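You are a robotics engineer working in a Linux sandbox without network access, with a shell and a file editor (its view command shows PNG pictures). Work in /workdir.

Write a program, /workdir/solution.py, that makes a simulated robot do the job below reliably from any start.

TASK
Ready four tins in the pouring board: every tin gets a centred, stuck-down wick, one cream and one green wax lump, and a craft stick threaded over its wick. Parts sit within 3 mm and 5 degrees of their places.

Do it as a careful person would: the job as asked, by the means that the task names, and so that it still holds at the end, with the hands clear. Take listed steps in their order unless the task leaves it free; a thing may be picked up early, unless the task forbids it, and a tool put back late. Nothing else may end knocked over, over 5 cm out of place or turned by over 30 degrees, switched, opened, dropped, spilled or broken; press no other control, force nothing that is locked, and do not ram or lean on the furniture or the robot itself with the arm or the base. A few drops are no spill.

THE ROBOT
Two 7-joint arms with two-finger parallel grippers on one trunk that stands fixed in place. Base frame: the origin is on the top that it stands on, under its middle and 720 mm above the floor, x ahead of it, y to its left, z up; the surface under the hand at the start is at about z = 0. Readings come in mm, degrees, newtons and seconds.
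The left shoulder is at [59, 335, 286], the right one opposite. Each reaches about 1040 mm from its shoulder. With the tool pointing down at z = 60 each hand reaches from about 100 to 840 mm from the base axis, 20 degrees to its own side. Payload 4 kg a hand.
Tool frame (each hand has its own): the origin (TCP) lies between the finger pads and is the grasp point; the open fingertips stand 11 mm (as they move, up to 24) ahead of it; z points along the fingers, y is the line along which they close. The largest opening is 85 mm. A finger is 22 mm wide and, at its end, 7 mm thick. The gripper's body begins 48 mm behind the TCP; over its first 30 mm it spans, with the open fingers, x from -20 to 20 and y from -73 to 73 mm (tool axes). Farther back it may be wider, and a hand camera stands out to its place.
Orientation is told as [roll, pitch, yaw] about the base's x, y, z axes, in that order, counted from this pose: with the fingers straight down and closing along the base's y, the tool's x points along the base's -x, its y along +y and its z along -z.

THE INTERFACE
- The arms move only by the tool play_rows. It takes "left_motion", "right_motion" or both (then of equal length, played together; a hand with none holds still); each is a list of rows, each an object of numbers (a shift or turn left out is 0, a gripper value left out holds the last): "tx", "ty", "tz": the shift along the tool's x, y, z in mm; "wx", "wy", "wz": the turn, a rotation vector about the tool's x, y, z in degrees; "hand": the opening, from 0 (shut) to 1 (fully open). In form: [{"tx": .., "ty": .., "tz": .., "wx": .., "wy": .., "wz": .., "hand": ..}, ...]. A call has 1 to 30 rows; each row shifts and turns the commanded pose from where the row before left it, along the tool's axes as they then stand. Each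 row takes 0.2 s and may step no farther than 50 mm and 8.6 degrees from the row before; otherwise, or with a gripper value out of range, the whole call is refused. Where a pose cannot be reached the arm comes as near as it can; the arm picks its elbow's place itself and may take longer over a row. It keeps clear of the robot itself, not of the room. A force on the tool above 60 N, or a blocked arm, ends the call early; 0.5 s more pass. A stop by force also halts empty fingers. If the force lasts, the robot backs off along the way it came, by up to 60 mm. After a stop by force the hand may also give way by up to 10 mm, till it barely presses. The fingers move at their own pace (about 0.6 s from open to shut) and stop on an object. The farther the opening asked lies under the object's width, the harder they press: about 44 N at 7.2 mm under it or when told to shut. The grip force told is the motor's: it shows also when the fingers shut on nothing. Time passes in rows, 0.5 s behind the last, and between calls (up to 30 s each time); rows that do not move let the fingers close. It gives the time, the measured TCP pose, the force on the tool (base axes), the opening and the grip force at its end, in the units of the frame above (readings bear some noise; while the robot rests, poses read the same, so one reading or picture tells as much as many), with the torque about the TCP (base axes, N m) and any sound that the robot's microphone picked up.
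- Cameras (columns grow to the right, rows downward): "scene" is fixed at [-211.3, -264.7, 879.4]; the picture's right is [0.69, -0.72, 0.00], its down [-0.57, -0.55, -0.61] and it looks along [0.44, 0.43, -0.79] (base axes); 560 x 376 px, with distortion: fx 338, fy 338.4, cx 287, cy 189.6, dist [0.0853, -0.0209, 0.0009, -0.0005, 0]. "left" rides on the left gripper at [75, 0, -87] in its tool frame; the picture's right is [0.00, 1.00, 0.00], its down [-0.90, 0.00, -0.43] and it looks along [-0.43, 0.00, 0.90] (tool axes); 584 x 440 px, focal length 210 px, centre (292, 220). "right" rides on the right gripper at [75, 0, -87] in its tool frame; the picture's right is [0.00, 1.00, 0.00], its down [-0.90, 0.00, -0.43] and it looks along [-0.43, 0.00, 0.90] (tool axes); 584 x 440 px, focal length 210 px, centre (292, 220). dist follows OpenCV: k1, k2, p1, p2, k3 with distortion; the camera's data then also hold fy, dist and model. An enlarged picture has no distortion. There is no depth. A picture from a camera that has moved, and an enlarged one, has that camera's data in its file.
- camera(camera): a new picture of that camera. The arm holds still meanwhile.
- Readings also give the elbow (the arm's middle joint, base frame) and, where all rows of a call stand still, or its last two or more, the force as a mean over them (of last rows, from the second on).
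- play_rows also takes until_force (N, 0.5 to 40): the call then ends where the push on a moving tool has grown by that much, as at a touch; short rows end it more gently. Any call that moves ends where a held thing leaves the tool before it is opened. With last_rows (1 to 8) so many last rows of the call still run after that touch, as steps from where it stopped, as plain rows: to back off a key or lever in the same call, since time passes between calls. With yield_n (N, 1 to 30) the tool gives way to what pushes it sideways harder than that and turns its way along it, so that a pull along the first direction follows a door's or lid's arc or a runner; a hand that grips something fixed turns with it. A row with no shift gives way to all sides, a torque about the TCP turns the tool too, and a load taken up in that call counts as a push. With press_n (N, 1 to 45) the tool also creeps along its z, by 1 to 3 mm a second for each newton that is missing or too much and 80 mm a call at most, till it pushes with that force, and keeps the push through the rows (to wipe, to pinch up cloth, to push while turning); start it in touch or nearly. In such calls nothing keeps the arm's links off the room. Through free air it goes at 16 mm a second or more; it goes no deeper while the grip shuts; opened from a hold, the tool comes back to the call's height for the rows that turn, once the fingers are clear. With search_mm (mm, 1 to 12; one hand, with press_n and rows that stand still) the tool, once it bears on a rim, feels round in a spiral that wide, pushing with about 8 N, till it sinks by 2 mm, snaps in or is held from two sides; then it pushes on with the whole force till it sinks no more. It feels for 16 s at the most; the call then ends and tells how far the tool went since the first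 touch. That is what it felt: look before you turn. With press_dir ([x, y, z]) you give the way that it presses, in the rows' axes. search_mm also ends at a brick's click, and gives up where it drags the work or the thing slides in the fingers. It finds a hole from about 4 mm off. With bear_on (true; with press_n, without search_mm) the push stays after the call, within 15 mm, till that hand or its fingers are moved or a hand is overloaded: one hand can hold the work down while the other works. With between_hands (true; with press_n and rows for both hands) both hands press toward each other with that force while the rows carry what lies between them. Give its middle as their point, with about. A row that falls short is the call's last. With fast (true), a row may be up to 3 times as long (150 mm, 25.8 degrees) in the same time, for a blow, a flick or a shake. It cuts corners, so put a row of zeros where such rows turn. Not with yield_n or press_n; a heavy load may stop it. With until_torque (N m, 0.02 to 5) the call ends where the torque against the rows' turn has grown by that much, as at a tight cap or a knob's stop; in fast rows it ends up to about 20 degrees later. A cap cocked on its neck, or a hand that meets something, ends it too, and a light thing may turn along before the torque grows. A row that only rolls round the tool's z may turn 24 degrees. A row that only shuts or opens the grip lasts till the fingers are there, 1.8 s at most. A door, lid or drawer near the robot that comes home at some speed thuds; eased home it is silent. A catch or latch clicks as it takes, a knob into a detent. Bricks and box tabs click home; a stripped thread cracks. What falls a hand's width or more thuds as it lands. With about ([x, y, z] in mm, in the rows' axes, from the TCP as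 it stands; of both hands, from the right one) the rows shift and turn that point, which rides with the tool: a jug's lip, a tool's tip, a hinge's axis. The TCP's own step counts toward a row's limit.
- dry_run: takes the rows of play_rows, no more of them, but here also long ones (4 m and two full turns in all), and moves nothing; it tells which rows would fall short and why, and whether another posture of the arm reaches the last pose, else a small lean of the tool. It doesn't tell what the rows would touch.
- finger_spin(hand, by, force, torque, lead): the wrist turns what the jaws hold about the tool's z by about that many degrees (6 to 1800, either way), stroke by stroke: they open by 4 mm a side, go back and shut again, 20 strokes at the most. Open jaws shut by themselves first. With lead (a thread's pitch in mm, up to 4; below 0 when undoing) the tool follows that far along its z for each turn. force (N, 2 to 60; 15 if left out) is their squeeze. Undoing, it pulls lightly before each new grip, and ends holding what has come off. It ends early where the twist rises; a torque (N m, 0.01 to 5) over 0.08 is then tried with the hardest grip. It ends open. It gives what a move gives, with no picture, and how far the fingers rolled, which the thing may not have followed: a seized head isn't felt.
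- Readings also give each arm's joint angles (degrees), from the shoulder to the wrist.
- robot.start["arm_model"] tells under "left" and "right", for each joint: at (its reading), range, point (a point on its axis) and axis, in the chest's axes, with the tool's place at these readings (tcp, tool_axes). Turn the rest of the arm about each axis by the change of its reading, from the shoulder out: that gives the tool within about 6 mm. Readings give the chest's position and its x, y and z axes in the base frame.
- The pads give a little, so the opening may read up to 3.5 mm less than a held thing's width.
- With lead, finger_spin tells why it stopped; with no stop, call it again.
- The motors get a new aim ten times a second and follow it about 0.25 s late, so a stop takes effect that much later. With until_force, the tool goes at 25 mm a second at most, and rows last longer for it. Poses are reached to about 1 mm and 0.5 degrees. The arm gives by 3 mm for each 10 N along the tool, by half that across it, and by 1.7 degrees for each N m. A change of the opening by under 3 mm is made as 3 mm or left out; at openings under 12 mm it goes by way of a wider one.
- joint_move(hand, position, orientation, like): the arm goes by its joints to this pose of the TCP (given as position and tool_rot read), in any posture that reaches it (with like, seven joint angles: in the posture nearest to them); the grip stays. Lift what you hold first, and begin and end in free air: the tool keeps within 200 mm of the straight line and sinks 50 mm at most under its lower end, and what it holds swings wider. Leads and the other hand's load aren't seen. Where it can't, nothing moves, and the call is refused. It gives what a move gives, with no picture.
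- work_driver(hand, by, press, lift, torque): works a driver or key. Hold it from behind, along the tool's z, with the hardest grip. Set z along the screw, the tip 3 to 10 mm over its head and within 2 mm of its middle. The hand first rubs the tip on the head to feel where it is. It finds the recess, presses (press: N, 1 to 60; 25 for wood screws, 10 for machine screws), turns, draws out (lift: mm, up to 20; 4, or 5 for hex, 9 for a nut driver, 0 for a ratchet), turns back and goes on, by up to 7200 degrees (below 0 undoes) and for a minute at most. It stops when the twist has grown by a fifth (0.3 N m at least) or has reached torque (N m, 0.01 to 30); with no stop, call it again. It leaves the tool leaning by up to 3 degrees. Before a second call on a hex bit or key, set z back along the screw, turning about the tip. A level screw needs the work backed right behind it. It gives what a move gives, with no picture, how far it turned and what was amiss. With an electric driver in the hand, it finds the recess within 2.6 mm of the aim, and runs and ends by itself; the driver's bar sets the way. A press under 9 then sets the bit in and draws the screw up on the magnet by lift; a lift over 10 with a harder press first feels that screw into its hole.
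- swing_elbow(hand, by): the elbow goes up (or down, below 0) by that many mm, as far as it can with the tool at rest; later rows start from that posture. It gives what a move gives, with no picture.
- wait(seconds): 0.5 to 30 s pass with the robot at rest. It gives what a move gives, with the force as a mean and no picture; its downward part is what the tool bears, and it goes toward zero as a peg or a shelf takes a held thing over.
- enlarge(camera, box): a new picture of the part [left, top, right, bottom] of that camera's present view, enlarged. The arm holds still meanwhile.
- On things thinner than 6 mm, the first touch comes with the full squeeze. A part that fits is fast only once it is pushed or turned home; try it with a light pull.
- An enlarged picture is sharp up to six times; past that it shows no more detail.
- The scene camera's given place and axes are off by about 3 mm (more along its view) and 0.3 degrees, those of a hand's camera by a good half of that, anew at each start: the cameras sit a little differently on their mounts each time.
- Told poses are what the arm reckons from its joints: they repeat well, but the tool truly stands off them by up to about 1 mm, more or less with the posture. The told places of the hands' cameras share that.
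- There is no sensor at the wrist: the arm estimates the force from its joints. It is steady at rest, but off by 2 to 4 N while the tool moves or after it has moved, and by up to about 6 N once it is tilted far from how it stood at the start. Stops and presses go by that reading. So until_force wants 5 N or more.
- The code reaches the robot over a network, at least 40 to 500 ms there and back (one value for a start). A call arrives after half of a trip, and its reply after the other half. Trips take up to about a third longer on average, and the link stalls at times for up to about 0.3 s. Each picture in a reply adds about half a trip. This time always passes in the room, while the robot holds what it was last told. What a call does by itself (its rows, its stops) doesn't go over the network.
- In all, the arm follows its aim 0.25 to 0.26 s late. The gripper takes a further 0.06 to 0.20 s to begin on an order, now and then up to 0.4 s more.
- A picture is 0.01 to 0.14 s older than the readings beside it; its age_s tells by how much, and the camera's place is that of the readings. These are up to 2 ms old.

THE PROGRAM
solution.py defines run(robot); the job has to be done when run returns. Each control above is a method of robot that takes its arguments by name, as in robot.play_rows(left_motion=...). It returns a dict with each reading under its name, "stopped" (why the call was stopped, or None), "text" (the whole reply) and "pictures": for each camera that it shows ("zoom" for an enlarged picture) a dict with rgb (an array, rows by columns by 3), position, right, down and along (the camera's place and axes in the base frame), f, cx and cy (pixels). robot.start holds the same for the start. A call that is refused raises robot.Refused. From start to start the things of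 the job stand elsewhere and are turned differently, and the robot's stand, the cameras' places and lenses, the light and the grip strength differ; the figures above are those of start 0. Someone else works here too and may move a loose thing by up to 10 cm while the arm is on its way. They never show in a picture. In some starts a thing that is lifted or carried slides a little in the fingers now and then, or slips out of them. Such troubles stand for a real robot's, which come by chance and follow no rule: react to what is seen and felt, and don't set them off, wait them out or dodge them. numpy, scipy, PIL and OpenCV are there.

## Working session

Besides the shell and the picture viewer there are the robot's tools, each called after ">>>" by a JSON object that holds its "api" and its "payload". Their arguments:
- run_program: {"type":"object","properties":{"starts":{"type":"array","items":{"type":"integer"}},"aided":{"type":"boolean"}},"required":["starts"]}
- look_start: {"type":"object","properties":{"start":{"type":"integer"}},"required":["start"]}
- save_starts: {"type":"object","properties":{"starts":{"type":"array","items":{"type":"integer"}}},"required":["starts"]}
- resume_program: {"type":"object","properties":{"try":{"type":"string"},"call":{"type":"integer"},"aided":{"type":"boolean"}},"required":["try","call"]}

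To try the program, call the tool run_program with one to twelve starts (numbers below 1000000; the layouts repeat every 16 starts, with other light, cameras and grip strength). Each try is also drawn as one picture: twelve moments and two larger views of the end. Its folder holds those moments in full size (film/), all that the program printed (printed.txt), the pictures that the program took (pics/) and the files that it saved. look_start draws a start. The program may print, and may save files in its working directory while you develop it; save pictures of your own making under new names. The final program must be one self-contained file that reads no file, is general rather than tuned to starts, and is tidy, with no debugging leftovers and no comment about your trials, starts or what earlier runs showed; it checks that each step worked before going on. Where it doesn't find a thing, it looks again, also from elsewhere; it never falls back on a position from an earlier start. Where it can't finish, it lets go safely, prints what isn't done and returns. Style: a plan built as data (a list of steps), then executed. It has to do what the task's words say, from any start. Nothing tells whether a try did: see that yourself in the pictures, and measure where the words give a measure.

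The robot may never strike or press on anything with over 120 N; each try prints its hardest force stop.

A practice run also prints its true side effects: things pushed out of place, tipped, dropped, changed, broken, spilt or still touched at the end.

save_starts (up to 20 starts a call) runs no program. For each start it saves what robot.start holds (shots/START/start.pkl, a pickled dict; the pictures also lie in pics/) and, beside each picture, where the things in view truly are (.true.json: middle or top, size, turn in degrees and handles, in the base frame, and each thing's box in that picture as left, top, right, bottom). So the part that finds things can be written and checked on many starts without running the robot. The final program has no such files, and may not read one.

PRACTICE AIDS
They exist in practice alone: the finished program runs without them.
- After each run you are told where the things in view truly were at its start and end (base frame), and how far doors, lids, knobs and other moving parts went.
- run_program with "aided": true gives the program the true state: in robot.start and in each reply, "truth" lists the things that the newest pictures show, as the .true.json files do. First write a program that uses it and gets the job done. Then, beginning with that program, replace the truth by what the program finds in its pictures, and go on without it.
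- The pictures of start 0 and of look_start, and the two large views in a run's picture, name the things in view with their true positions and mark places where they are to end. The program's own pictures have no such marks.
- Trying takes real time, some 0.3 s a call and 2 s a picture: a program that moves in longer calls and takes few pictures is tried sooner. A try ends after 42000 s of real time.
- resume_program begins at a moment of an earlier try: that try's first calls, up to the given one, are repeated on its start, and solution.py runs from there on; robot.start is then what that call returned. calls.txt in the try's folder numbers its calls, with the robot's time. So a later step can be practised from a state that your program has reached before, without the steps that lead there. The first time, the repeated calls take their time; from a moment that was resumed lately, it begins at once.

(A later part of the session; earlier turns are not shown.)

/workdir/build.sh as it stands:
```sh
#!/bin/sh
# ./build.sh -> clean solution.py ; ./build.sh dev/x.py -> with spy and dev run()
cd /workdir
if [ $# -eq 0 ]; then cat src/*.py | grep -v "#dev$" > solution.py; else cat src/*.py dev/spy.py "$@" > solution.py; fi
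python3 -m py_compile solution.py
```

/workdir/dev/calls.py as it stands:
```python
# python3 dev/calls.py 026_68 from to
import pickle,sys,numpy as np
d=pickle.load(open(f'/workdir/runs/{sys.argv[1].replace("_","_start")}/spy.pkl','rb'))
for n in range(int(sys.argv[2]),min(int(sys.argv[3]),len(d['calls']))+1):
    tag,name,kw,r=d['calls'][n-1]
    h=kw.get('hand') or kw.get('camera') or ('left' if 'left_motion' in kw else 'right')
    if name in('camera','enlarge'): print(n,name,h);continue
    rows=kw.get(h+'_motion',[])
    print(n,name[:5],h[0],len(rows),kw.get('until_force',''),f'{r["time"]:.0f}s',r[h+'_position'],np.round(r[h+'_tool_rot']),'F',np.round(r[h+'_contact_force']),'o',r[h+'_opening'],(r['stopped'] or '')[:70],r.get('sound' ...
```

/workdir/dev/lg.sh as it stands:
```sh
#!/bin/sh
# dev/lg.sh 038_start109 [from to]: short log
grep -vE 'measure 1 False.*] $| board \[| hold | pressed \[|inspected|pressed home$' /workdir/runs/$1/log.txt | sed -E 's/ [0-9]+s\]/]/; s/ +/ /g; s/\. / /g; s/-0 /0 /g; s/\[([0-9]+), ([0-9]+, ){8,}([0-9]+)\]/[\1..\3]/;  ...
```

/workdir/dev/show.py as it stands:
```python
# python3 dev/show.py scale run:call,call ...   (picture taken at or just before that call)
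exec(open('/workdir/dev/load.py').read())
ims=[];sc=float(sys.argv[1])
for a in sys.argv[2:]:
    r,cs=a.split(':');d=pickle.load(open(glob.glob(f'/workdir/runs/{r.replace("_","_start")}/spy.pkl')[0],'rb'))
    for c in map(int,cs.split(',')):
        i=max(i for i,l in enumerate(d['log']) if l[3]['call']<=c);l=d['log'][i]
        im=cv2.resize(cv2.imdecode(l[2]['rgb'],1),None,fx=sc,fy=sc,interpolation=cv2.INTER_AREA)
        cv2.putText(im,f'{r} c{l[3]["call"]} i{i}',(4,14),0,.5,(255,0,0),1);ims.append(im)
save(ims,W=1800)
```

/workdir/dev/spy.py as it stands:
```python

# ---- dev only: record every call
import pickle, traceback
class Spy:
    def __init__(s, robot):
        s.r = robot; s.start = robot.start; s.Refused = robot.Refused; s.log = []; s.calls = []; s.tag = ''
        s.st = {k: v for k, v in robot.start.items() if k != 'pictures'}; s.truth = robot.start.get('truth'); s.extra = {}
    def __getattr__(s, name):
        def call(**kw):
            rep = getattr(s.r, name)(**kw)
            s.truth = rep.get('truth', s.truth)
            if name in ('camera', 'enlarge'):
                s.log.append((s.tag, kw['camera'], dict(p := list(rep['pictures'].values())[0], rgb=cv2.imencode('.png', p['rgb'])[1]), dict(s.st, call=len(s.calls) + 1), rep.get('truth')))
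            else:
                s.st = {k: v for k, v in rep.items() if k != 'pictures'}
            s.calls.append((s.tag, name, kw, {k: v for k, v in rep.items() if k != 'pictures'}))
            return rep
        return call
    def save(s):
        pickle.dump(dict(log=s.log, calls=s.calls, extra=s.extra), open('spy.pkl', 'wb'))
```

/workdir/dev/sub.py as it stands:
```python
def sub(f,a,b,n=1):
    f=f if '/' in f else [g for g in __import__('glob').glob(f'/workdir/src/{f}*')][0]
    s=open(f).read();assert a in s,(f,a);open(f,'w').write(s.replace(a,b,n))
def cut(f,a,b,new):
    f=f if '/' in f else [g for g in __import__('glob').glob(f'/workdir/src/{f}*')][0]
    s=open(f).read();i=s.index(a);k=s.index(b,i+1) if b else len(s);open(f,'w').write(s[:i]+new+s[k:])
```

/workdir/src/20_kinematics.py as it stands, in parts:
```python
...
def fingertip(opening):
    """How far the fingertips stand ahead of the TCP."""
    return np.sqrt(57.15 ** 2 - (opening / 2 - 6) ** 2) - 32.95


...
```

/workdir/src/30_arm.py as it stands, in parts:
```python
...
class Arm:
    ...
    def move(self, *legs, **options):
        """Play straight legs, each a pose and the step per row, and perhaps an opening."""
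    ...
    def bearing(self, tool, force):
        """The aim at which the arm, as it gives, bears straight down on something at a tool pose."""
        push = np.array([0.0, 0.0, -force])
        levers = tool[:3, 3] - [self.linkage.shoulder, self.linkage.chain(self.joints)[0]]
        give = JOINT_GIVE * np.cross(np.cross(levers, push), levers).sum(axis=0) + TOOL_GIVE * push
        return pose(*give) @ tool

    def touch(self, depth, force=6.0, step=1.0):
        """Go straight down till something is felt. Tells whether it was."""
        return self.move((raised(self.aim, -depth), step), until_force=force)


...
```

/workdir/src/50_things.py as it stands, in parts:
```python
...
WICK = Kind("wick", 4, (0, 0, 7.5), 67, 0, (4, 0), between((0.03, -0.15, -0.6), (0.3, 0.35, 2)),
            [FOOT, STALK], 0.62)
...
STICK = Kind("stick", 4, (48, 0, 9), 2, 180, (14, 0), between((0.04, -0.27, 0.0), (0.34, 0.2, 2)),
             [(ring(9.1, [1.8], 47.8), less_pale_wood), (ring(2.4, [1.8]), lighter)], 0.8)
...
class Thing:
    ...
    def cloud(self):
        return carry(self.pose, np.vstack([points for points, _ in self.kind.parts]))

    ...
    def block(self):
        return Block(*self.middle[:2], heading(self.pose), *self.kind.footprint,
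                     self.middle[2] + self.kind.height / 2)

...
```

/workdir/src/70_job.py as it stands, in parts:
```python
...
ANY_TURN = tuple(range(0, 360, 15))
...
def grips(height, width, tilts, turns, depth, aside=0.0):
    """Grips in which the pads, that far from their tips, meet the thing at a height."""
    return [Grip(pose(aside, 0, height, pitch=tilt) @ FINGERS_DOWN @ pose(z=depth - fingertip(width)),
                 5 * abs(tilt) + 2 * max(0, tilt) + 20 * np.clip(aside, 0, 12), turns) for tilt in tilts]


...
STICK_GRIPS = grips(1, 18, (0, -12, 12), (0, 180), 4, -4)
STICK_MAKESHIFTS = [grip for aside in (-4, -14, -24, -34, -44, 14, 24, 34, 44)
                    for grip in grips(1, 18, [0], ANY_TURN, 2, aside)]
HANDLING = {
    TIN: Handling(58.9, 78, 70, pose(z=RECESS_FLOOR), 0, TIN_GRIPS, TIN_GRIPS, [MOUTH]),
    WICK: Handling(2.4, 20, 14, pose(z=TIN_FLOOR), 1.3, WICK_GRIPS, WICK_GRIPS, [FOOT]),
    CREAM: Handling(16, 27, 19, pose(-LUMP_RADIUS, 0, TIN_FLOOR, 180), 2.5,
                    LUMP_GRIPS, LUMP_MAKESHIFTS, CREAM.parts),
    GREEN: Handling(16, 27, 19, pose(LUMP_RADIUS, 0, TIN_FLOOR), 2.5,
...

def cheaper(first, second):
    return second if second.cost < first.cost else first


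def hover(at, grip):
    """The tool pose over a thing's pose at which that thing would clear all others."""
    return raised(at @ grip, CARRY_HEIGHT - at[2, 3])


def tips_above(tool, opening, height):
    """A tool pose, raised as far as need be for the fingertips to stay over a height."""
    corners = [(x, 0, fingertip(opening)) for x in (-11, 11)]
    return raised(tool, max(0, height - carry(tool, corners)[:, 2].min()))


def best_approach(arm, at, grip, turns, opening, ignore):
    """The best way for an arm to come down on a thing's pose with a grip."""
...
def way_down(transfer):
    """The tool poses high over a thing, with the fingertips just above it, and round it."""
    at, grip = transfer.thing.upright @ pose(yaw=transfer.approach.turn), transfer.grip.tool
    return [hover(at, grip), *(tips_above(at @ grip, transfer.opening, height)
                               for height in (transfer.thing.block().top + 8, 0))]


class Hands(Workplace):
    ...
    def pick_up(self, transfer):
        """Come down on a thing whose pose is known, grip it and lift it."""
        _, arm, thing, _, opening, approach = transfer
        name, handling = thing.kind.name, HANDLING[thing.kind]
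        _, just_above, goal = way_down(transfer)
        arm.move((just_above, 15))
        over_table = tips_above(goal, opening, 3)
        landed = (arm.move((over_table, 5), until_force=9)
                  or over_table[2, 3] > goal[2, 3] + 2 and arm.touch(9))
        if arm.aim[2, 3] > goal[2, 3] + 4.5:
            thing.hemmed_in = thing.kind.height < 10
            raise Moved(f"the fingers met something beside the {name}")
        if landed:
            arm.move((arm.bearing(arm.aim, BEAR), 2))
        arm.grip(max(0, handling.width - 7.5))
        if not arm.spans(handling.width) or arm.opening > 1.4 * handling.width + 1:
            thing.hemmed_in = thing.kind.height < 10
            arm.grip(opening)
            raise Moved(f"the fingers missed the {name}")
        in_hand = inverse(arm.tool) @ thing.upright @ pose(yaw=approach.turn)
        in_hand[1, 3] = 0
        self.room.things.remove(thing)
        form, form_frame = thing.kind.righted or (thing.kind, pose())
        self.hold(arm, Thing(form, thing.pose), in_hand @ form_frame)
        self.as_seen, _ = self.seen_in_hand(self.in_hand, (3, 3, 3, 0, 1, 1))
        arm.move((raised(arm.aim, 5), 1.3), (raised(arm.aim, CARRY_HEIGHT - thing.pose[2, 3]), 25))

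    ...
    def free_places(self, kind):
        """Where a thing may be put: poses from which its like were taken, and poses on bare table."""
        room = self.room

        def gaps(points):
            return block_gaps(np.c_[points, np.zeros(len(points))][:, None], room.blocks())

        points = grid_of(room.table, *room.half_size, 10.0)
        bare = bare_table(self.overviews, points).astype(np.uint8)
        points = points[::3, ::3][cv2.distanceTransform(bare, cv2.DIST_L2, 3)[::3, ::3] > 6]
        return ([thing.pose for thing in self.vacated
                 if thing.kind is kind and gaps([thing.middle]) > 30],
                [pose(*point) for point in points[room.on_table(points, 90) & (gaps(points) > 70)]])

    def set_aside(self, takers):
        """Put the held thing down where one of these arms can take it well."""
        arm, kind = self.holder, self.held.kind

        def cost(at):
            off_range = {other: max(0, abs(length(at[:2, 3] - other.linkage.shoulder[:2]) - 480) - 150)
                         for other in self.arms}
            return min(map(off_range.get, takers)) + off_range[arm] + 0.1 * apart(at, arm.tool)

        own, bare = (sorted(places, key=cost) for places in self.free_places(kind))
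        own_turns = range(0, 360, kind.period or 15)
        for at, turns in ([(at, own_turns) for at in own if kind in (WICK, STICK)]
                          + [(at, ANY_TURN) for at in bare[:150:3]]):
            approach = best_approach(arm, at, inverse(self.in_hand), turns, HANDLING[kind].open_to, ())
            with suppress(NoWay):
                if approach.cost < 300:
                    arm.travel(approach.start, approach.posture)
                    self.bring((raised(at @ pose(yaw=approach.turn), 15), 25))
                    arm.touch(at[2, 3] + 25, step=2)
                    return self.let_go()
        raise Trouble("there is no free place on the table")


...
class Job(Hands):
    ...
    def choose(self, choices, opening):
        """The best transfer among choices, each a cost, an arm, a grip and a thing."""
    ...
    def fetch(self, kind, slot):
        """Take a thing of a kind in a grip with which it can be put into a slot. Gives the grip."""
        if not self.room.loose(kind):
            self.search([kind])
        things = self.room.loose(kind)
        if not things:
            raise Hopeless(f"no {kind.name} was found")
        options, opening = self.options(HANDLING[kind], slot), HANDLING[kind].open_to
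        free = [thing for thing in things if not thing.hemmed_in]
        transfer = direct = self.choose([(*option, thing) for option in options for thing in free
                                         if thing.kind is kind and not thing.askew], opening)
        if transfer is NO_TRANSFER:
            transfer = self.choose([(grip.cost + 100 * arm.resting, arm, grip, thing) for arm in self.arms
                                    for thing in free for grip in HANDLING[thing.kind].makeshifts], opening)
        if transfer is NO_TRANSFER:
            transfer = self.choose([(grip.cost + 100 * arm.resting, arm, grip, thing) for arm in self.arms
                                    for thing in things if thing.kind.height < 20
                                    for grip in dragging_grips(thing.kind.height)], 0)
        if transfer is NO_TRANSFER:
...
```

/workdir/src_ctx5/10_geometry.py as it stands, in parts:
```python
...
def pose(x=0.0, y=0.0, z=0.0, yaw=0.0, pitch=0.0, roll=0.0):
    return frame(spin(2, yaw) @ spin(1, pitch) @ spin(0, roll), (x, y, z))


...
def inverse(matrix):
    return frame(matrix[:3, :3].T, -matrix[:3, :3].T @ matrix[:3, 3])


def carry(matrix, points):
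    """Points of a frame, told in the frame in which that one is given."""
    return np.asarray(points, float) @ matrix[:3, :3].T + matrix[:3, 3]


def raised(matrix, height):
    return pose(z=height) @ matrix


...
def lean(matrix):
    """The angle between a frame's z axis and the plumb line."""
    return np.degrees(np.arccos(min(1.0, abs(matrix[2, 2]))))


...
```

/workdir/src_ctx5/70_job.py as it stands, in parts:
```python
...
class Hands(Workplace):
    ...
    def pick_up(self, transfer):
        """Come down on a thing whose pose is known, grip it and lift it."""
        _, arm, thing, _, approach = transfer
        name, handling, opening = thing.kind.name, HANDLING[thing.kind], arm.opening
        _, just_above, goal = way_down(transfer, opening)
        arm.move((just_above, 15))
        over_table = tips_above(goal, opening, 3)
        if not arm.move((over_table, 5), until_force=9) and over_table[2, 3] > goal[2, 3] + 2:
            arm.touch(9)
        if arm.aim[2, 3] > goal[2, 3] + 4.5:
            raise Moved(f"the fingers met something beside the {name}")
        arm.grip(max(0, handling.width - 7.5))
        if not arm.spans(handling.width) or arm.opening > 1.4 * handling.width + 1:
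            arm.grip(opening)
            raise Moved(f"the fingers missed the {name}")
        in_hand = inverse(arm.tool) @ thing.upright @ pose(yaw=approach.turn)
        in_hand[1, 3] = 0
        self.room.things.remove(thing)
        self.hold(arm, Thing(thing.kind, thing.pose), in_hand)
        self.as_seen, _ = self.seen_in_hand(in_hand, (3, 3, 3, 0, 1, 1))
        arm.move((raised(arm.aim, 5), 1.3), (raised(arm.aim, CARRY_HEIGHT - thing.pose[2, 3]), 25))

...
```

```bash
cd /workdir && python3 - <<'E'
exec(open('dev/sub.py').read())
sub('70','''        landed = (arm.move((over_table, 5), until_force=9)
                  or over_table[2, 3] > goal[2, 3] + 2 and arm.touch(9))
''','''        if not arm.move((over_table, 5), until_force=9) and over_table[2, 3] > goal[2, 3] + 2:
            arm.touch(9)
''')
sub('70','''        if landed:
            arm.move((arm.bearing(arm.aim, BEAR), 2))
''','')
sub('70','''STICK_MAKESHIFTS = [grip for aside in (-4, -14, -24, -34, -44, 14, 24, 34, 44)
                    for grip in grips(1, 18, [0], ANY_TURN, 2, aside)]''','''STICK_MAKESHIFTS = [grip for corner in (-5, -17, -29, -41, 17, 29, 41) for side in (-1, 1)
                    for grip in grips(1, 18, [12 * side], ANY_TURN, 1, corner - 9 * side)]''')
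sub('70','''    at, grip = transfer.thing.upright @ pose(yaw=transfer.approach.turn), transfer.grip.tool
    return [hover(at, grip), *(tips_above(at @ grip, transfer.opening, height)
                               for height in (transfer.thing.block().top + 8, 0))]''','''    thing, grip = transfer.thing, pose(yaw=transfer.approach.turn) @ transfer.grip.tool
    tips = carry(grip, (0, 0, fingertip(transfer.opening)))
    at = raised(thing.upright, thing.pose[2, :2] @ tips[:2])
    return [hover(at, grip), *(tips_above(at @ grip, transfer.opening, height)
                               for height in (thing.cloud[:, 2].max() + 8, 0))]''')
sub('70','''        transfer = direct = self.choose([(*option, thing) for option in options for thing in free
                                         if thing.kind is kind and not thing.askew], opening)''','''        transfer = direct = self.choose([(cost, arm, grip, thing) for cost, arm, grip in options
                                         for thing in free if thing.kind is kind and suits(grip, thing)], opening)''')
sub('70','''def cheaper(first, second):''','''def suits(grip, thing):
    """Whether a grip takes a thing truly. Only a pad's corner bites on a stick that lies on a top."""
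    on_a_top = thing.kind is STICK and abs(thing.pose[2, 3] - STICK.rests_at[0]) > 1
    return not thing.askew and (not on_a_top or lean(grip.tool) > 5)


def cheaper(first, second):''')
sub('70','''        own_turns = range(0, 360, kind.period or 15)
        for at, turns in ([(at, own_turns) for at in own if kind in (WICK, STICK)]
                          + [(at, ANY_TURN) for at in bare[:150:3]]):
            approach = best_approach(arm, at, inverse(self.in_hand), turns, HANDLING[kind].open_to, ())''','''        for at in own + bare[:150:3]:
            approach = best_approach(arm, at, inverse(self.in_hand), ANY_TURN, HANDLING[kind].open_to, ())''')
sub('70','''"""Where a thing may be put: poses from which its like were taken, and poses on bare table."""''','''"""Where a thing may be put: for a wick, emptied places on the liner; and on bare table."""''')
sub('70','''                 if thing.kind is kind and gaps([thing.middle]) > 30],''','''                 if thing.kind is kind is WICK and gaps([thing.middle]) > 30],''')
E
./build.sh dev/full.py; cat dev/tr.sh dev/score.py
```

```text
#!/bin/sh
# dev/tr.sh 027 : troubles of all tries of a run
for d in /workdir/runs/$1*; do echo "== $(basename $d) $(tail -1 $d/log.txt | cut -d']' -f1)]"; grep -E '!!|found|Error' $d/log.txt | grep -v 'better grip' | sed -E 's/ [0-9]+s\]/]/; s/!! //' | awk '{k=$0; sub(/^\[[0-9]+\] +/,"",k); if(k==p) printf " %s",$1; else printf "%s%s",(NR>1?"\n":""),substr($0,1,170); p=k} END{print ""}'; done
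# python3 dev/score.py 027 [-v]: end state of aided tries against truth (before the 'after' hook)
import pickle,glob,sys,numpy as np
R=[]
for r in sorted(glob.glob(f'/workdir/runs/{sys.argv[1]}*')):
    d=pickle.load(open(r+'/spy.pkl','rb'));best={}
    for c in d['calls']:
        T=c[3].get('truth') or []
        if c[0]=='after': break
        B=[t for t in T if t['name']=='pouring board']
        if B: b=B[0]
        elif 'b' not in dir(): continue
        a=np.radians(b['yaw']);u=np.array([np.cos(a),np.sin(a)]);v=np.array([-u[1],u[0]])
        for tin in [t for t in T if t['name']=='small gold tin' and 26<t['centre'][2]<36]:
            p=np.array(tin['centre'][:2]);s=int(round(((p-b['centre'][:2])@u+114)/76));best[s,'T']=(0,0,tin['centre'][2]-28,0,tin['tilt'])
            for t in T:
                k={'sticky-footed wick':'W','soy wax lump':'C','green wax lump':'G','drilled craft stick':'S'}.get(t['name']);q=t['centre'][:2]-p
                if k and np.hypot(*q)<28 and t['centre'][2]<54:
                    per={'W':1e-9,'S':180}.get(k,90)
                    best[s,k]=(abs(q@u)-16.2 if k in 'CG' else q@u,q@v,t['centre'][2]-{'W':44.5,'S':49}.get(k,19.5),(t['yaw']-b['yaw']+per/2)%per-per/2,t['tilt'])
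    bad=[f'{k}{s}:'+(str(np.round(best[s,k],1).tolist()) if (s,k) in best else '?') for s in range(4) for k in 'TWCGS' if (s,k) not in best or np.linalg.norm(best[s,k][:3])>(.9 if k=='T' else 2.4) or max(map(abs,best[s,k][3:]))>2.5]
    L=[x[0] for (s,k),x in best.items() if k in 'CG'];R+=L;print(r[14:],*bad)
print('lump radial',np.mean(R).round(2),np.std(R).round(2))
```

>>> {"api": "run_program", "payload": {"starts": [82,85,92,105,112,114,117,124], "aided": true}}

```text
start 82: the program ran to its end; ended at 1408 s after 835 calls; force stops 0; side effects: none; picture: runs/042_start82/film.png
truly, at the start (base frame, mm): pouring board middle [271.0, 374.0, 9.0], turned 48.0 degrees; small gold tin middle [433.0, 253.0, 20.0], turned -30.0 degrees; sticky-footed wick middle [260.0, 180.0, 37.0], turned -51.0 degrees; soy wax lump middle [684.0, 699.0, 9.0], turned 23.0 degrees; green wax lump middle [354.0, 330.0, 9.0], turned -104.0 degrees; drilled craft stick middle [390.0, 50.0, 15.0], turned -136.0 degrees; small gold tin middle [584.0, 748.0, 20.0], turned -122.0 degrees; sticky-footed wick middle [224.0, 151.0, 37.0], turned -51.0 degrees; soy wax lump middle [606.0, 453.0, 9.0], turned 139.0 degrees; green wax lump middle [584.0, 581.0, 9.0], turned -132.0 degrees; drilled craft stick middle [355.0, 17.0, 15.0], turned -136.0 degrees; small gold tin middle [412.0, 141.0, 20.0], turned -169.0 degrees; sticky-footed wick middle [188.0, 122.0, 37.0], turned -51.0 degrees; soy wax lump middle [516.0, 461.0, 9.0], turned 77.0 degrees; green wax lump middle [702.0, 358.0, 9.0], turned 99.0 degrees; drilled craft stick middle [321.0, -16.0, 15.0], turned -136.0 degrees
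truly, at the end (base frame, mm): pouring board middle [274.0, 373.0, 9.0], turned 48.0 degrees; small gold tin middle [198.0, 288.0, 28.0], turned 124.0 degrees; soy wax lump middle [288.0, 389.0, 19.0], turned -132.0 degrees; green wax lump middle [209.0, 301.0, 19.0], turned -132.0 degrees; drilled craft stick middle [198.0, 288.0, 49.0], turned 48.0 degrees; small gold tin middle [350.0, 458.0, 28.0], turned -60.0 degrees; sticky-footed wick middle [249.0, 345.0, 44.0], turned -94.0 degrees; green wax lump middle [260.0, 358.0, 19.0], turned -132.0 degrees; drilled craft stick middle [249.0, 345.0, 49.0], turned -132.0 degrees; small gold tin middle [249.0, 345.0, 28.0], turned -134.0 degrees; sticky-footed wick middle [299.0, 402.0, 44.0], turned -19.0 degrees; green wax lump middle [310.0, 415.0, 19.0], turned -131.0 degrees; drilled craft stick middle [299.0, 402.0, 49.0], turned -132.0 degrees; small gold tin middle [299.0, 402.0, 28.0], turned 18.0 degrees; sticky-footed wick middle [350.0, 458.0, 45.0], turned 100.0 degrees; soy wax lump middle [338.0, 446.0, 20.0], turned 48.0 degrees

start 85: the program ran to its end; ended at 1353 s after 721 calls; force stops 0; side effects: none; picture: runs/042_start85/film.png
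truly, at the start (base frame, mm): pouring board middle [456.0, 387.0, 9.0], turned 31.0 degrees; small gold tin middle [471.0, 594.0, 20.0], turned -48.0 degrees; sticky-footed wick middle [235.0, 251.0, 37.0], turned -17.0 degrees; soy wax lump middle [798.0, 645.0, 15.0], turned -51.0 degrees; green wax lump middle [803.0, 564.0, 15.0], turned -123.0 degrees; drilled craft stick middle [439.0, 107.0, 15.0], turned -138.0 degrees; small gold tin middle [627.0, 532.0, 20.0], turned -112.0 degrees; sticky-footed wick middle [221.0, 207.0, 37.0], turned -17.0 degrees; soy wax lump middle [692.0, 321.0, 9.0], turned -59.0 degrees; green wax lump middle [575.0, 598.0, 9.0], turned -115.0 degrees; drilled craft stick middle [403.0, 75.0, 15.0], turned -138.0 degrees; small gold tin middle [749.0, 524.0, 20.0], turned -33.0 degrees; sticky-footed wick middle [208.0, 163.0, 37.0], turned -17.0 degrees; soy wax lump middle [941.0, 660.0, 9.0], turned 117.0 degrees; green wax lump middle [681.0, 444.0, 9.0], turned 75.0 degrees; drilled craft stick middle [367.0, 43.0, 15.0], turned -138.0 degrees
truly, at the end (base frame, mm): pouring board middle [456.0, 386.0, 9.0], turned 31.0 degrees; small gold tin middle [423.0, 367.0, 28.0], turned -74.0 degrees; sticky-footed wick middle [423.0, 366.0, 44.0], turned 66.0 degrees; soy wax lump middle [473.0, 397.0, 19.0], turned 121.0 degrees; green wax lump middle [567.0, 454.0, 19.0], turned -149.0 degrees; drilled craft stick middle [358.0, 326.0, 49.0], turned -149.0 degrees; small gold tin middle [358.0, 327.0, 28.0], turned -171.0 degrees; sticky-footed wick middle [554.0, 445.0, 44.0], turned -78.0 degrees; soy wax lump middle [343.0, 319.0, 20.0], turned -148.0 degrees; green wax lump middle [438.0, 375.0, 19.0], turned -149.0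 degrees; drilled craft stick middle [423.0, 366.0, 49.0], turned -149.0 degrees; small gold tin middle [488.0, 406.0, 28.0], turned -1.0 degrees; sticky-footed wick middle [488.0, 405.0, 44.0], turned 6.0 degrees; soy wax lump middle [538.0, 437.0, 19.0], turned -59.0 degrees; green wax lump middle [373.0, 336.0, 20.0], turned -149.0 degrees; drilled craft stick middle [489.0, 404.0, 49.0], turned -149.0 degrees

start 92: the program ran to its end; ended at 1168 s after 737 calls; force stops 0; side effects: none; picture: runs/042_start92/film.png
truly, at the start (base frame, mm): pouring board middle [400.0, 31.0, 9.0], turned -175.0 degrees; small gold tin middle [202.0, 357.0, 20.0], turned -98.0 degrees; sticky-footed wick middle [262.0, -95.0, 37.0], turned -11.0 degrees; soy wax lump middle [459.0, 528.0, 9.0], turned -168.0 degrees; green wax lump middle [409.0, 376.0, 9.0], turned -6.0 degrees; drilled craft stick middle [426.0, -83.0, 15.0], turned -110.0 degrees; small gold tin middle [296.0, 352.0, 20.0], turned 143.0 degrees; sticky-footed wick middle [253.0, -140.0, 37.0], turned -11.0 degrees; soy wax lump middle [264.0, 421.0, 9.0], turned -77.0 degrees; green wax lump middle [428.0, 569.0, 11.0], turned 177.0 degrees; drilled craft stick middle [410.0, -129.0, 15.0], turned -110.0 degrees; small gold tin middle [301.0, 234.0, 20.0], turned -128.0 degrees; sticky-footed wick middle [244.0, -185.0, 37.0], turned -11.0 degrees; green wax lump middle [463.0, 371.0, 9.0], turned -69.0 degrees; drilled craft stick middle [394.0, -174.0, 15.0], turned -110.0 degrees; small gold tin middle [432.0, 196.0, 20.0], turned 159.0 degrees
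truly, at the end (base frame, mm): pouring board middle [399.0, 30.0, 9.0], turned -175.0 degrees; small gold tin middle [513.0, 41.0, 28.0], turned -107.0 degrees; drilled craft stick middle [286.0, 21.0, 49.0], turned -175.0 degrees; small gold tin middle [437.0, 34.0, 28.0], turned 103.0 degrees; sticky-footed wick middle [437.0, 34.0, 45.0], turned -10.0 degrees; soy wax lump middle [344.0, 25.0, 20.0], turned -85.0 degrees; green wax lump middle [530.0, 42.0, 20.0], turned 95.0 degrees; drilled craft stick middle [361.0, 28.0, 49.0], turned -175.0 degrees; small gold tin middle [362.0, 27.0, 28.0], turned -135.0 degrees; soy wax lump middle [496.0, 39.0, 20.0], turned 5.0 degrees; green wax lump middle [379.0, 29.0, 19.0], turned -175.0 degrees; drilled craft stick middle [436.0, 34.0, 49.0], turned -175.0 degrees; small gold tin middle [286.0, 20.0, 28.0], turned 164.0 degrees; sticky-footed wick middle [513.0, 40.0, 45.0], turned -80.0 degrees; green wax lump middle [454.0, 35.0, 19.0], turned -85.0 degrees; drilled craft stick middle [513.0, 39.0, 49.0], turned 5.0 degrees

start 105: the program ran to its end; ended at 1052 s after 670 calls; force stops 0; side effects: none; picture: runs/042_start105/film.png
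truly, at the start (base frame, mm): pouring board middle [310.0, 293.0, 9.0], turned -90.0 degrees; small gold tin middle [413.0, 652.0, 20.0], turned 142.0 degrees; sticky-footed wick middle [203.0, 112.0, 37.0], turned 5.0 degrees; soy wax lump middle [446.0, 558.0, 9.0], turned -26.0 degrees; green wax lump middle [517.0, 452.0, 9.0], turned 2.0 degrees; drilled craft stick middle [471.0, 68.0, 15.0], turned -123.0 degrees; small gold tin middle [371.0, 549.0, 20.0], turned -100.0 degrees; sticky-footed wick middle [207.0, 66.0, 37.0], turned 5.0 degrees; soy wax lump middle [273.0, 855.0, 9.0], turned 6.0 degrees; green wax lump middle [220.0, 433.0, 9.0], turned 83.0 degrees; drilled craft stick middle [446.0, 27.0, 15.0], turned -123.0 degrees; small gold tin middle [118.0, 435.0, 20.0], turned 139.0 degrees; sticky-footed wick middle [210.0, 20.0, 37.0], turned 5.0 degrees; soy wax lump middle [413.0, 724.0, 9.0], turned -136.0 degrees; green wax lump middle [289.0, 614.0, 8.0], turned 172.0 degrees; drilled craft stick middle [420.0, -13.0, 15.0], turned -123.0 degrees
truly, at the end (base frame, mm): pouring board middle [311.0, 293.0, 9.0], turned -90.0 degrees; small gold tin middle [311.0, 331.0, 28.0], turned 38.0 degrees; sticky-footed wick middle [312.0, 178.0, 44.0], turned 18.0 degrees; drilled craft stick middle [312.0, 178.0, 49.0], turned -90.0 degrees; small gold tin middle [310.0, 255.0, 28.0], turned 140.0 degrees; soy wax lump middle [310.0, 389.0, 20.0], turned -90.0 degrees; green wax lump middle [311.0, 348.0, 20.0], turned 90.0 degrees; drilled craft stick middle [311.0, 331.0, 49.0], turned -90.0 degrees; small gold tin middle [310.0, 406.0, 28.0], turned 169.0 degrees; sticky-footed wick middle [311.0, 331.0, 45.0], turned 6.0 degrees;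 green wax lump middle [310.0, 423.0, 20.0], turned 90.0 degrees; drilled craft stick middle [311.0, 406.0, 49.0], turned -89.0 degrees; small gold tin middle [311.0, 179.0, 28.0], turned -105.0 degrees; sticky-footed wick middle [311.0, 406.0, 45.0], turned 80.0 degrees; drilled craft stick middle [310.0, 255.0, 49.0], turned -90.0 degrees; wax lump board middle [199.0, 685.0, 3.0], turned -125.0 degrees

start 112: the program ran to its end; ended at 1135 s after 698 calls; force stops 0; side effects: none; picture: runs/042_start112/film.png
truly, at the start (base frame, mm): pouring board middle [521.0, 112.0, 9.0], turned -15.0 degrees; small gold tin middle [133.0, 421.0, 20.0], turned -128.0 degrees; sticky-footed wick middle [101.0, -23.0, 37.0], turned 15.0 degrees; soy wax lump middle [375.0, 516.0, 15.0], turned -88.0 degrees; green wax lump middle [336.0, 650.0, 9.0], turned 132.0 degrees; drilled craft stick middle [431.0, -57.0, 15.0], turned -60.0 degrees; small gold tin middle [166.0, 244.0, 20.0], turned 22.0 degrees; sticky-footed wick middle [113.0, -68.0, 37.0], turned 15.0 degrees; soy wax lump middle [434.0, 355.0, 9.0], turned -87.0 degrees; drilled craft stick middle [455.0, -99.0, 15.0], turned -60.0 degrees; small gold tin middle [287.0, 152.0, 20.0], turned -23.0 degrees; sticky-footed wick middle [125.0, -112.0, 37.0], turned 15.0 degrees; soy wax lump middle [479.0, 350.0, 9.0], turned -80.0 degrees; drilled craft stick middle [479.0, -140.0, 15.0], turned -60.0 degrees; small gold tin middle [328.0, 254.0, 20.0], turned -51.0 degrees; soy wax lump middle [377.0, 387.0, 9.0], turned -105.0 degrees
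truly, at the end (base frame, mm): pouring board middle [522.0, 113.0, 9.0], turned -15.0 degrees; small gold tin middle [485.0, 123.0, 28.0], turned -158.0 degrees; sticky-footed wick middle [412.0, 142.0, 44.0], turned 42.0 degrees; soy wax lump middle [429.0, 139.0, 19.0], turned 165.0 degrees; drilled craft stick middle [632.0, 83.0, 49.0], turned -15.0 degrees; small gold tin middle [412.0, 143.0, 28.0], turned 37.0 degrees; sticky-footed wick middle [485.0, 122.0, 44.0], turned 12.0 degrees; drilled craft stick middle [560.0, 104.0, 49.0], turned -15.0 degrees; small gold tin middle [559.0, 103.0, 28.0], turned -53.0 degrees; sticky-footed wick middle [559.0, 104.0, 44.0], turned 18.0 degrees; green wax lump middle [396.0, 148.0, 19.0], turned -16.0 degrees; drilled craft stick middle [485.0, 122.0, 49.0], turned -15.0 degrees; small gold tin middle [632.0, 83.0, 28.0], turned -6.0 degrees; green wax lump middle [469.0, 127.0, 19.0], turned 75.0 degrees; drilled craft stick middle [412.0, 142.0, 49.0], turned -15.0 degrees; stick board middle [467.0, -120.0, 7.0], turned -60.0 degrees

start 114: the program ran to its end; ended at 3153 s after 1627 calls; force stops 0; side effects: none; picture: runs/042_start114/film.png
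truly, at the start (base frame, mm): pouring board middle [271.0, 374.0, 9.0], turned 48.0 degrees; small gold tin middle [433.0, 253.0, 20.0], turned -30.0 degrees; sticky-footed wick middle [260.0, 180.0, 37.0], turned -51.0 degrees; soy wax lump middle [684.0, 699.0, 9.0], turned 23.0 degrees; green wax lump middle [354.0, 330.0, 9.0], turned -104.0 degrees; drilled craft stick middle [390.0, 50.0, 15.0], turned -136.0 degrees; small gold tin middle [584.0, 748.0, 20.0], turned -122.0 degrees; sticky-footed wick middle [224.0, 151.0, 37.0], turned -51.0 degrees; soy wax lump middle [606.0, 453.0, 9.0], turned 139.0 degrees; green wax lump middle [584.0, 581.0, 9.0], turned -132.0 degrees; drilled craft stick middle [355.0, 17.0, 15.0], turned -136.0 degrees; small gold tin middle [412.0, 141.0, 20.0], turned -169.0 degrees; sticky-footed wick middle [188.0, 122.0, 37.0], turned -51.0 degrees; soy wax lump middle [516.0, 461.0, 9.0], turned 77.0 degrees; green wax lump middle [702.0, 358.0, 9.0], turned 99.0 degrees; drilled craft stick middle [321.0, -16.0, 15.0], turned -136.0 degrees
truly, at the end (base frame, mm): pouring board middle [271.0, 373.0, 9.0], turned 49.0 degrees; small gold tin middle [196.0, 287.0, 28.0], turned -55.0 degrees; sticky-footed wick middle [196.0, 287.0, 45.0], turned -5.0 degrees; soy wax lump middle [285.0, 388.0, 19.0], turned -131.0 degrees; drilled craft stick middle [249.0, 304.0, 24.0], turned -112.0 degrees; small gold tin middle [345.0, 459.0, 28.0], turned 136.0 degrees; sticky-footed wick middle [245.0, 345.0, 44.0], turned -75.0 degrees; soy wax lump middle [235.0, 331.0, 19.0], turned -131.0 degrees; green wax lump middle [257.0, 357.0, 19.0], turned 139.0 degrees; drilled craft stick middle [196.0, 287.0, 49.0], turned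 49.0 degrees; small gold tin middle [246.0, 344.0, 28.0], turned -135.0 degrees; sticky-footed wick middle [296.0, 401.0, 44.0], turned -21.0 degrees; green wax lump middle [307.0, 415.0, 19.0], turned -131.0 degrees; drilled craft stick middle [244.0, 345.0, 49.0], turned -131.0 degrees; small gold tin middle [296.0, 402.0, 28.0], turned 19.0 degrees; sticky-footed wick middle [346.0, 460.0, 45.0], turned 45.0 degrees

start 117: the program ran to its end; ended at 1121 s after 713 calls; force stops 0; side effects: none; picture: runs/042_start117/film.png
truly, at the start (base frame, mm): pouring board middle [456.0, 387.0, 9.0], turned 31.0 degrees; small gold tin middle [471.0, 594.0, 20.0], turned -48.0 degrees; sticky-footed wick middle [235.0, 251.0, 37.0], turned -17.0 degrees; soy wax lump middle [798.0, 645.0, 15.0], turned -51.0 degrees; green wax lump middle [803.0, 564.0, 15.0], turned -123.0 degrees; drilled craft stick middle [439.0, 107.0, 15.0], turned -138.0 degrees; small gold tin middle [627.0, 532.0, 20.0], turned -112.0 degrees; sticky-footed wick middle [221.0, 207.0, 37.0], turned -17.0 degrees; soy wax lump middle [692.0, 321.0, 9.0], turned -59.0 degrees; green wax lump middle [575.0, 598.0, 9.0], turned -115.0 degrees; drilled craft stick middle [403.0, 75.0, 15.0], turned -138.0 degrees; small gold tin middle [749.0, 524.0, 20.0], turned -33.0 degrees; sticky-footed wick middle [208.0, 163.0, 37.0], turned -17.0 degrees; soy wax lump middle [941.0, 660.0, 9.0], turned 117.0 degrees; green wax lump middle [681.0, 444.0, 9.0], turned 75.0 degrees; drilled craft stick middle [367.0, 43.0, 15.0], turned -138.0 degrees
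truly, at the end (base frame, mm): pouring board middle [456.0, 386.0, 9.0], turned 31.0 degrees; small gold tin middle [358.0, 328.0, 28.0], turned -123.0 degrees; sticky-footed wick middle [489.0, 406.0, 45.0], turned -32.0 degrees; green wax lump middle [568.0, 454.0, 20.0], turned -149.0 degrees; drilled craft stick middle [358.0, 328.0, 49.0], turned -149.0 degrees; small gold tin middle [423.0, 367.0, 28.0], turned -112.0 degrees; sticky-footed wick middle [554.0, 446.0, 45.0], turned -49.0 degrees; drilled craft stick middle [424.0, 367.0, 49.0], turned -149.0 degrees; small gold tin middle [488.0, 406.0, 28.0], turned -107.0 degrees; sticky-footed wick middle [424.0, 367.0, 44.0], turned -4.0 degrees; soy wax lump middle [539.0, 437.0, 20.0], turned -59.0 degrees; drilled craft stick middle [489.0, 406.0, 49.0], turned -149.0 degrees; small gold tin middle [554.0, 445.0, 28.0], turned -47.0 degrees; sticky-footed wick middle [359.0, 328.0, 44.0], turned -2.0 degrees; green wax lump middle [503.0, 415.0, 20.0], turned -150.0 degrees; drilled craft stick middle [554.0, 445.0, 49.0], turned -149.0 degrees

start 124: the program ran to its end; ended at 1042 s after 724 calls; force stops 0; side effects: none; picture: runs/042_start124/film.png
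truly, at the start (base frame, mm): pouring board middle [400.0, 31.0, 9.0], turned -175.0 degrees; small gold tin middle [202.0, 357.0, 20.0], turned -98.0 degrees; sticky-footed wick middle [262.0, -95.0, 37.0], turned -11.0 degrees; soy wax lump middle [459.0, 528.0, 9.0], turned -168.0 degrees; green wax lump middle [409.0, 376.0, 9.0], turned -6.0 degrees; drilled craft stick middle [426.0, -83.0, 15.0], turned -110.0 degrees; small gold tin middle [296.0, 352.0, 20.0], turned 143.0 degrees; sticky-footed wick middle [253.0, -140.0, 37.0], turned -11.0 degrees; soy wax lump middle [264.0, 421.0, 9.0], turned -77.0 degrees; green wax lump middle [428.0, 569.0, 11.0], turned 177.0 degrees; drilled craft stick middle [410.0, -129.0, 15.0], turned -110.0 degrees; small gold tin middle [301.0, 234.0, 20.0], turned -128.0 degrees; sticky-footed wick middle [244.0, -185.0, 37.0], turned -11.0 degrees; green wax lump middle [463.0, 371.0, 9.0], turned -69.0 degrees; drilled craft stick middle [394.0, -174.0, 15.0], turned -110.0 degrees; small gold tin middle [432.0, 196.0, 20.0], turned 159.0 degrees
truly, at the end (base frame, mm): pouring board middle [401.0, 31.0, 9.0], turned -175.0 degrees; small gold tin middle [515.0, 41.0, 28.0], turned -2.0 degrees; sticky-footed wick middle [288.0, 20.0, 45.0], turned -7.0 degrees; drilled craft stick middle [288.0, 20.0, 49.0], turned -175.0 degrees; small gold tin middle [439.0, 34.0, 28.0], turned 118.0 degrees; sticky-footed wick middle [363.0, 27.0, 45.0], turned 8.0 degrees; green wax lump middle [532.0, 43.0, 19.0], turned 95.0 degrees; drilled craft stick middle [363.0, 27.0, 49.0], turned -175.0 degrees; small gold tin middle [363.0, 27.0, 28.0], turned 177.0 degrees; sticky-footed wick middle [441.0, 34.0, 45.0], turned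 23.0 degrees; soy wax lump middle [498.0, 39.0, 19.0], turned 6.0 degrees; green wax lump middle [380.0, 28.0, 20.0], turned -175.0 degrees; drilled craft stick middle [441.0, 34.0, 49.0], turned -175.0 degrees; small gold tin middle [288.0, 20.0, 28.0], turned 104.0 degrees; sticky-footed wick middle [516.0, 40.0, 44.0], turned -14.0 degrees; green wax lump middle [456.0, 35.0, 20.0], turned -85.0 degrees
```

```bash
cd /workdir && dev/tr.sh 042 | cut -c1-200 | head -80; python3 dev/score.py 042 | cut -c1-220 | tail -50
```

```text
== 042_start105 [670 1052s]
[45]   found [1, 4, 4, 4, 4, 4, 0, 0, 0, 0, 0]
[394] tin 2, green lump: the green lump does not lie as it was seen
== 042_start112 [698 1135s]
[46]   found [1, 4, 4, 4, 5, 4, 0, 0, 0, 0, 0]
[439] tin 3, green lump: the green lump does not lie as it was seen
== 042_start114 [1592 3153s]
[96]   found [1, 4, 4, 4, 4, 4, 0, 0, 0, 0, 0]
[165] tin 1, pressed home: the tin jammed
[263] tin 3, pressed home: the tin jammed
[388] tin 3, wick: the wick is off its place [408] [427]
[471] tin 4, wick: the wick is off its place
[813] tin 1, stick: it slipped out of the fingers
[980]   found [1, 4, 4, 4, 4, 4, 0, 0, 0, 0, 0]
[984] tin 4, stick: the stick is not where it was seen
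[1044]   found [1, 4, 5, 4, 4, 4, 0, 0, 0, 0, 0]
[1050] tin 4, stick: the stick is not where it was seen [1054]
[1122]   found [1, 4, 4, 4, 4, 4, 0, 0, 0, 0, 0]
[1122] tin 4, stick: no stick can be reached
[1185]   found [1, 4, 4, 4, 4, 4, 0, 0, 0, 0, 0]
[1185] tin 4, stick: no stick can be reached
[1248]   found [1, 4, 4, 4, 4, 4, 0, 0, 0, 0, 0]
[1248] tin 4, stick: no stick can be reached
[1309]   found [1, 4, 4, 4, 4, 4, 0, 0, 0, 0, 0]
[1313] tin 4, stick: the stick is not where it was seen
[1386]   found [1, 4, 4, 4, 4, 4, 0, 0, 0, 0, 0]
[1386] tin 4, stick: no stick can be reached
[1544]   found [1, 4, 3, 4, 4, 4, 0, 0, 0, 0, 0]
[1544] tin 4, stick: no stick was found
== 042_start117 [713 1121s]
[41]   found [1, 4, 4, 4, 4, 4, 0, 0, 0, 0, 0]
[273] tin 4, wick: the wick is off its place
== 042_start124 [715 1042s]
[41]   found [1, 4, 4, 4, 4, 4, 0, 0, 0, 0, 0]
[276] tin 4, wick: the wick is off its place
[361] tin 4, cream lump: the left arm fell short
[485] tin 4, green lump: the green lump does not lie as it was seen
== 042_start82 [835 1408s]
[39]   found [1, 4, 4, 4, 4, 4, 0, 0, 0, 0, 0]
[125] tin 2, pressed home: the right arm was stopped: stopped in row 5 (right hand): the arm was blocked; the commanded pose is now the measured one
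[189] tin 3, pressed home: the tin jammed
[637] tin 1, contents checked: the wick is off its place
== 042_start85 [721 1352s]
[36]   found [1, 4, 4, 4, 4, 4, 0, 0, 0, 0, 0]
[119] tin 3, set in: the tin does not lie as it was seen
[125] tin 3, set in: the tin is not where it was seen
[283] tin 4, wick: the wick is off its place
== 042_start92 [729 1168s]
[49]   found [1, 4, 4, 4, 4, 4, 0, 0, 0, 0, 0]
[101] tin 2, set in: the tin does not lie as it was seen
[107] tin 2, set in: the tin is not where it was seen
[336] tin 2, cream lump: something stands too near the cream lump
[395] tin 4, cream lump: the left arm fell short
[519] tin 4, green lump: the green lump does not lie as it was seen
042_start105 W0:? G2:? S2:? C3:?
042_start112 S0:? G1:?
042_start114 S2:? W3:? C3:? G3:? S3:?
042_start117 G2:? S3:?
042_start124 W0:? S0:? G1:? C2:?
042_start82 G2:? S2:? W3:? C3:? G3:? S3:?
042_start85 W0:? C1:? G2:? T3:? W3:? C3:? G3:? S3:?
042_start92 W0:? S0:? C1:? G1:?
lump radial 0.81 0.52
```

```bash
cd /workdir && python3 dev/calls.py 042_114 800 816 | cut -c1-200; dev/lg.sh 042_start114 800 1060 | cut -c1-150 | grep -v "board \[\|hold\|let go\|inspected" | tail -40; python3 dev/show.py 1 042_114:812,983,984,1049,1050,1054
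```

```text
800 joint r 0  1335s [442.5, -4.2, 131.5] [ -0.  -0. -46.] F [ 1. -0. -0.] o 28.8  
801 camera right
802 enlarge right
803 joint r 0  1337s [392.8, 47.6, 115.6] [ -0.  -0. -46.] F [-0. -2.  0.] o 28.8  
804 play_ r 4  1339s [393.4, 47.1, 47.9] [ -0.  -0. -46.] F [ 1.  0. -0.] o 28.8  
805 enlarge right
806 play_ r 1  1340s [393.2, 47.0, 47.9] [ -0.  -0. -46.] F [ 1. -0. -1.] o 28.8  
807 play_ r 3 9 1342s [393.4, 46.8, 36.3] [ -0.  -0. -46.] F [ 0. -0. -1.] o 28.8  
808 play_ r 1  1344s [393.4, 46.9, 36.2] [  0.  -0. -47.] F [-0. -1.  2.] o 18.0  
809 enlarge right
810 play_ r 8  1347s [392.8, 47.5, 116.0] [  0.  -0. -47.] F [-0. -1. -3.] o 18.0  
811 joint r 0  1350s [265.4, 312.3, 131.9] [-0. -0. 19.] F [ 2. -1. -1.] o 18.0  
812 enlarge right
813 joint r 0  1354s [257.3, 310.5, 130.0] [  0.   0. -12.] F [-0.  1. -2.] o 10.8 stopped (right hand): the held thing left the tool; the commanded pose 
814 play_ r 1  1355s [257.2, 310.4, 129.6] [  0.   0. -12.] F [-0.  1. -2.] o 28.8  
815 joint r 0  1358s [407.2, -37.7, 131.5] [  0.   0. -46.] F [ 0.  1. -1.] o 28.8  
816 camera right
[805] measure 2 True 1 [390.5 50 14 0 0 133.6] [92 97 74] 
[810] took right cost 347 grip 0 open 18.0 inhand [ 0.3 0 -1.1 0 -0.1 0.3]
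[813] !! it slipped out of the fingers
[820] measure 2 True 1 [9, 77] [355.9 16.9 14 0 0 133.5] [92 96 69] 
[825] took right cost 297 grip 0 open 18.0 inhand [-0.2 0 0.1 0.1 0.1 -0.2]
[835] 26 tin 2, stick
[842] measure 2 True 1 [11, 94] [321 -16.2 14 0 0 133.5] [95 92 53] 
[847] took right cost 293 grip 0 open 18.0 inhand [-0.2 0 0.4 0.2 -0.1 0 ]
[857] 27 tin 3, stick
[867] measure 2 True 1 [11, 73] [286 -48.9 14 0 0 133.6] [92 95 42] 
[872] took left cost 388 grip 0 open 18.0 inhand [ 0.1 0 0.1 0 0 0.1]
[883] 28 tin 4, stick
[980] found [1..0]
[984] !! the stick is not where it was seen
[1044] found [1..0]
[1050] !! the stick is not where it was seen
[1054] !! the stick is not where it was seen
```

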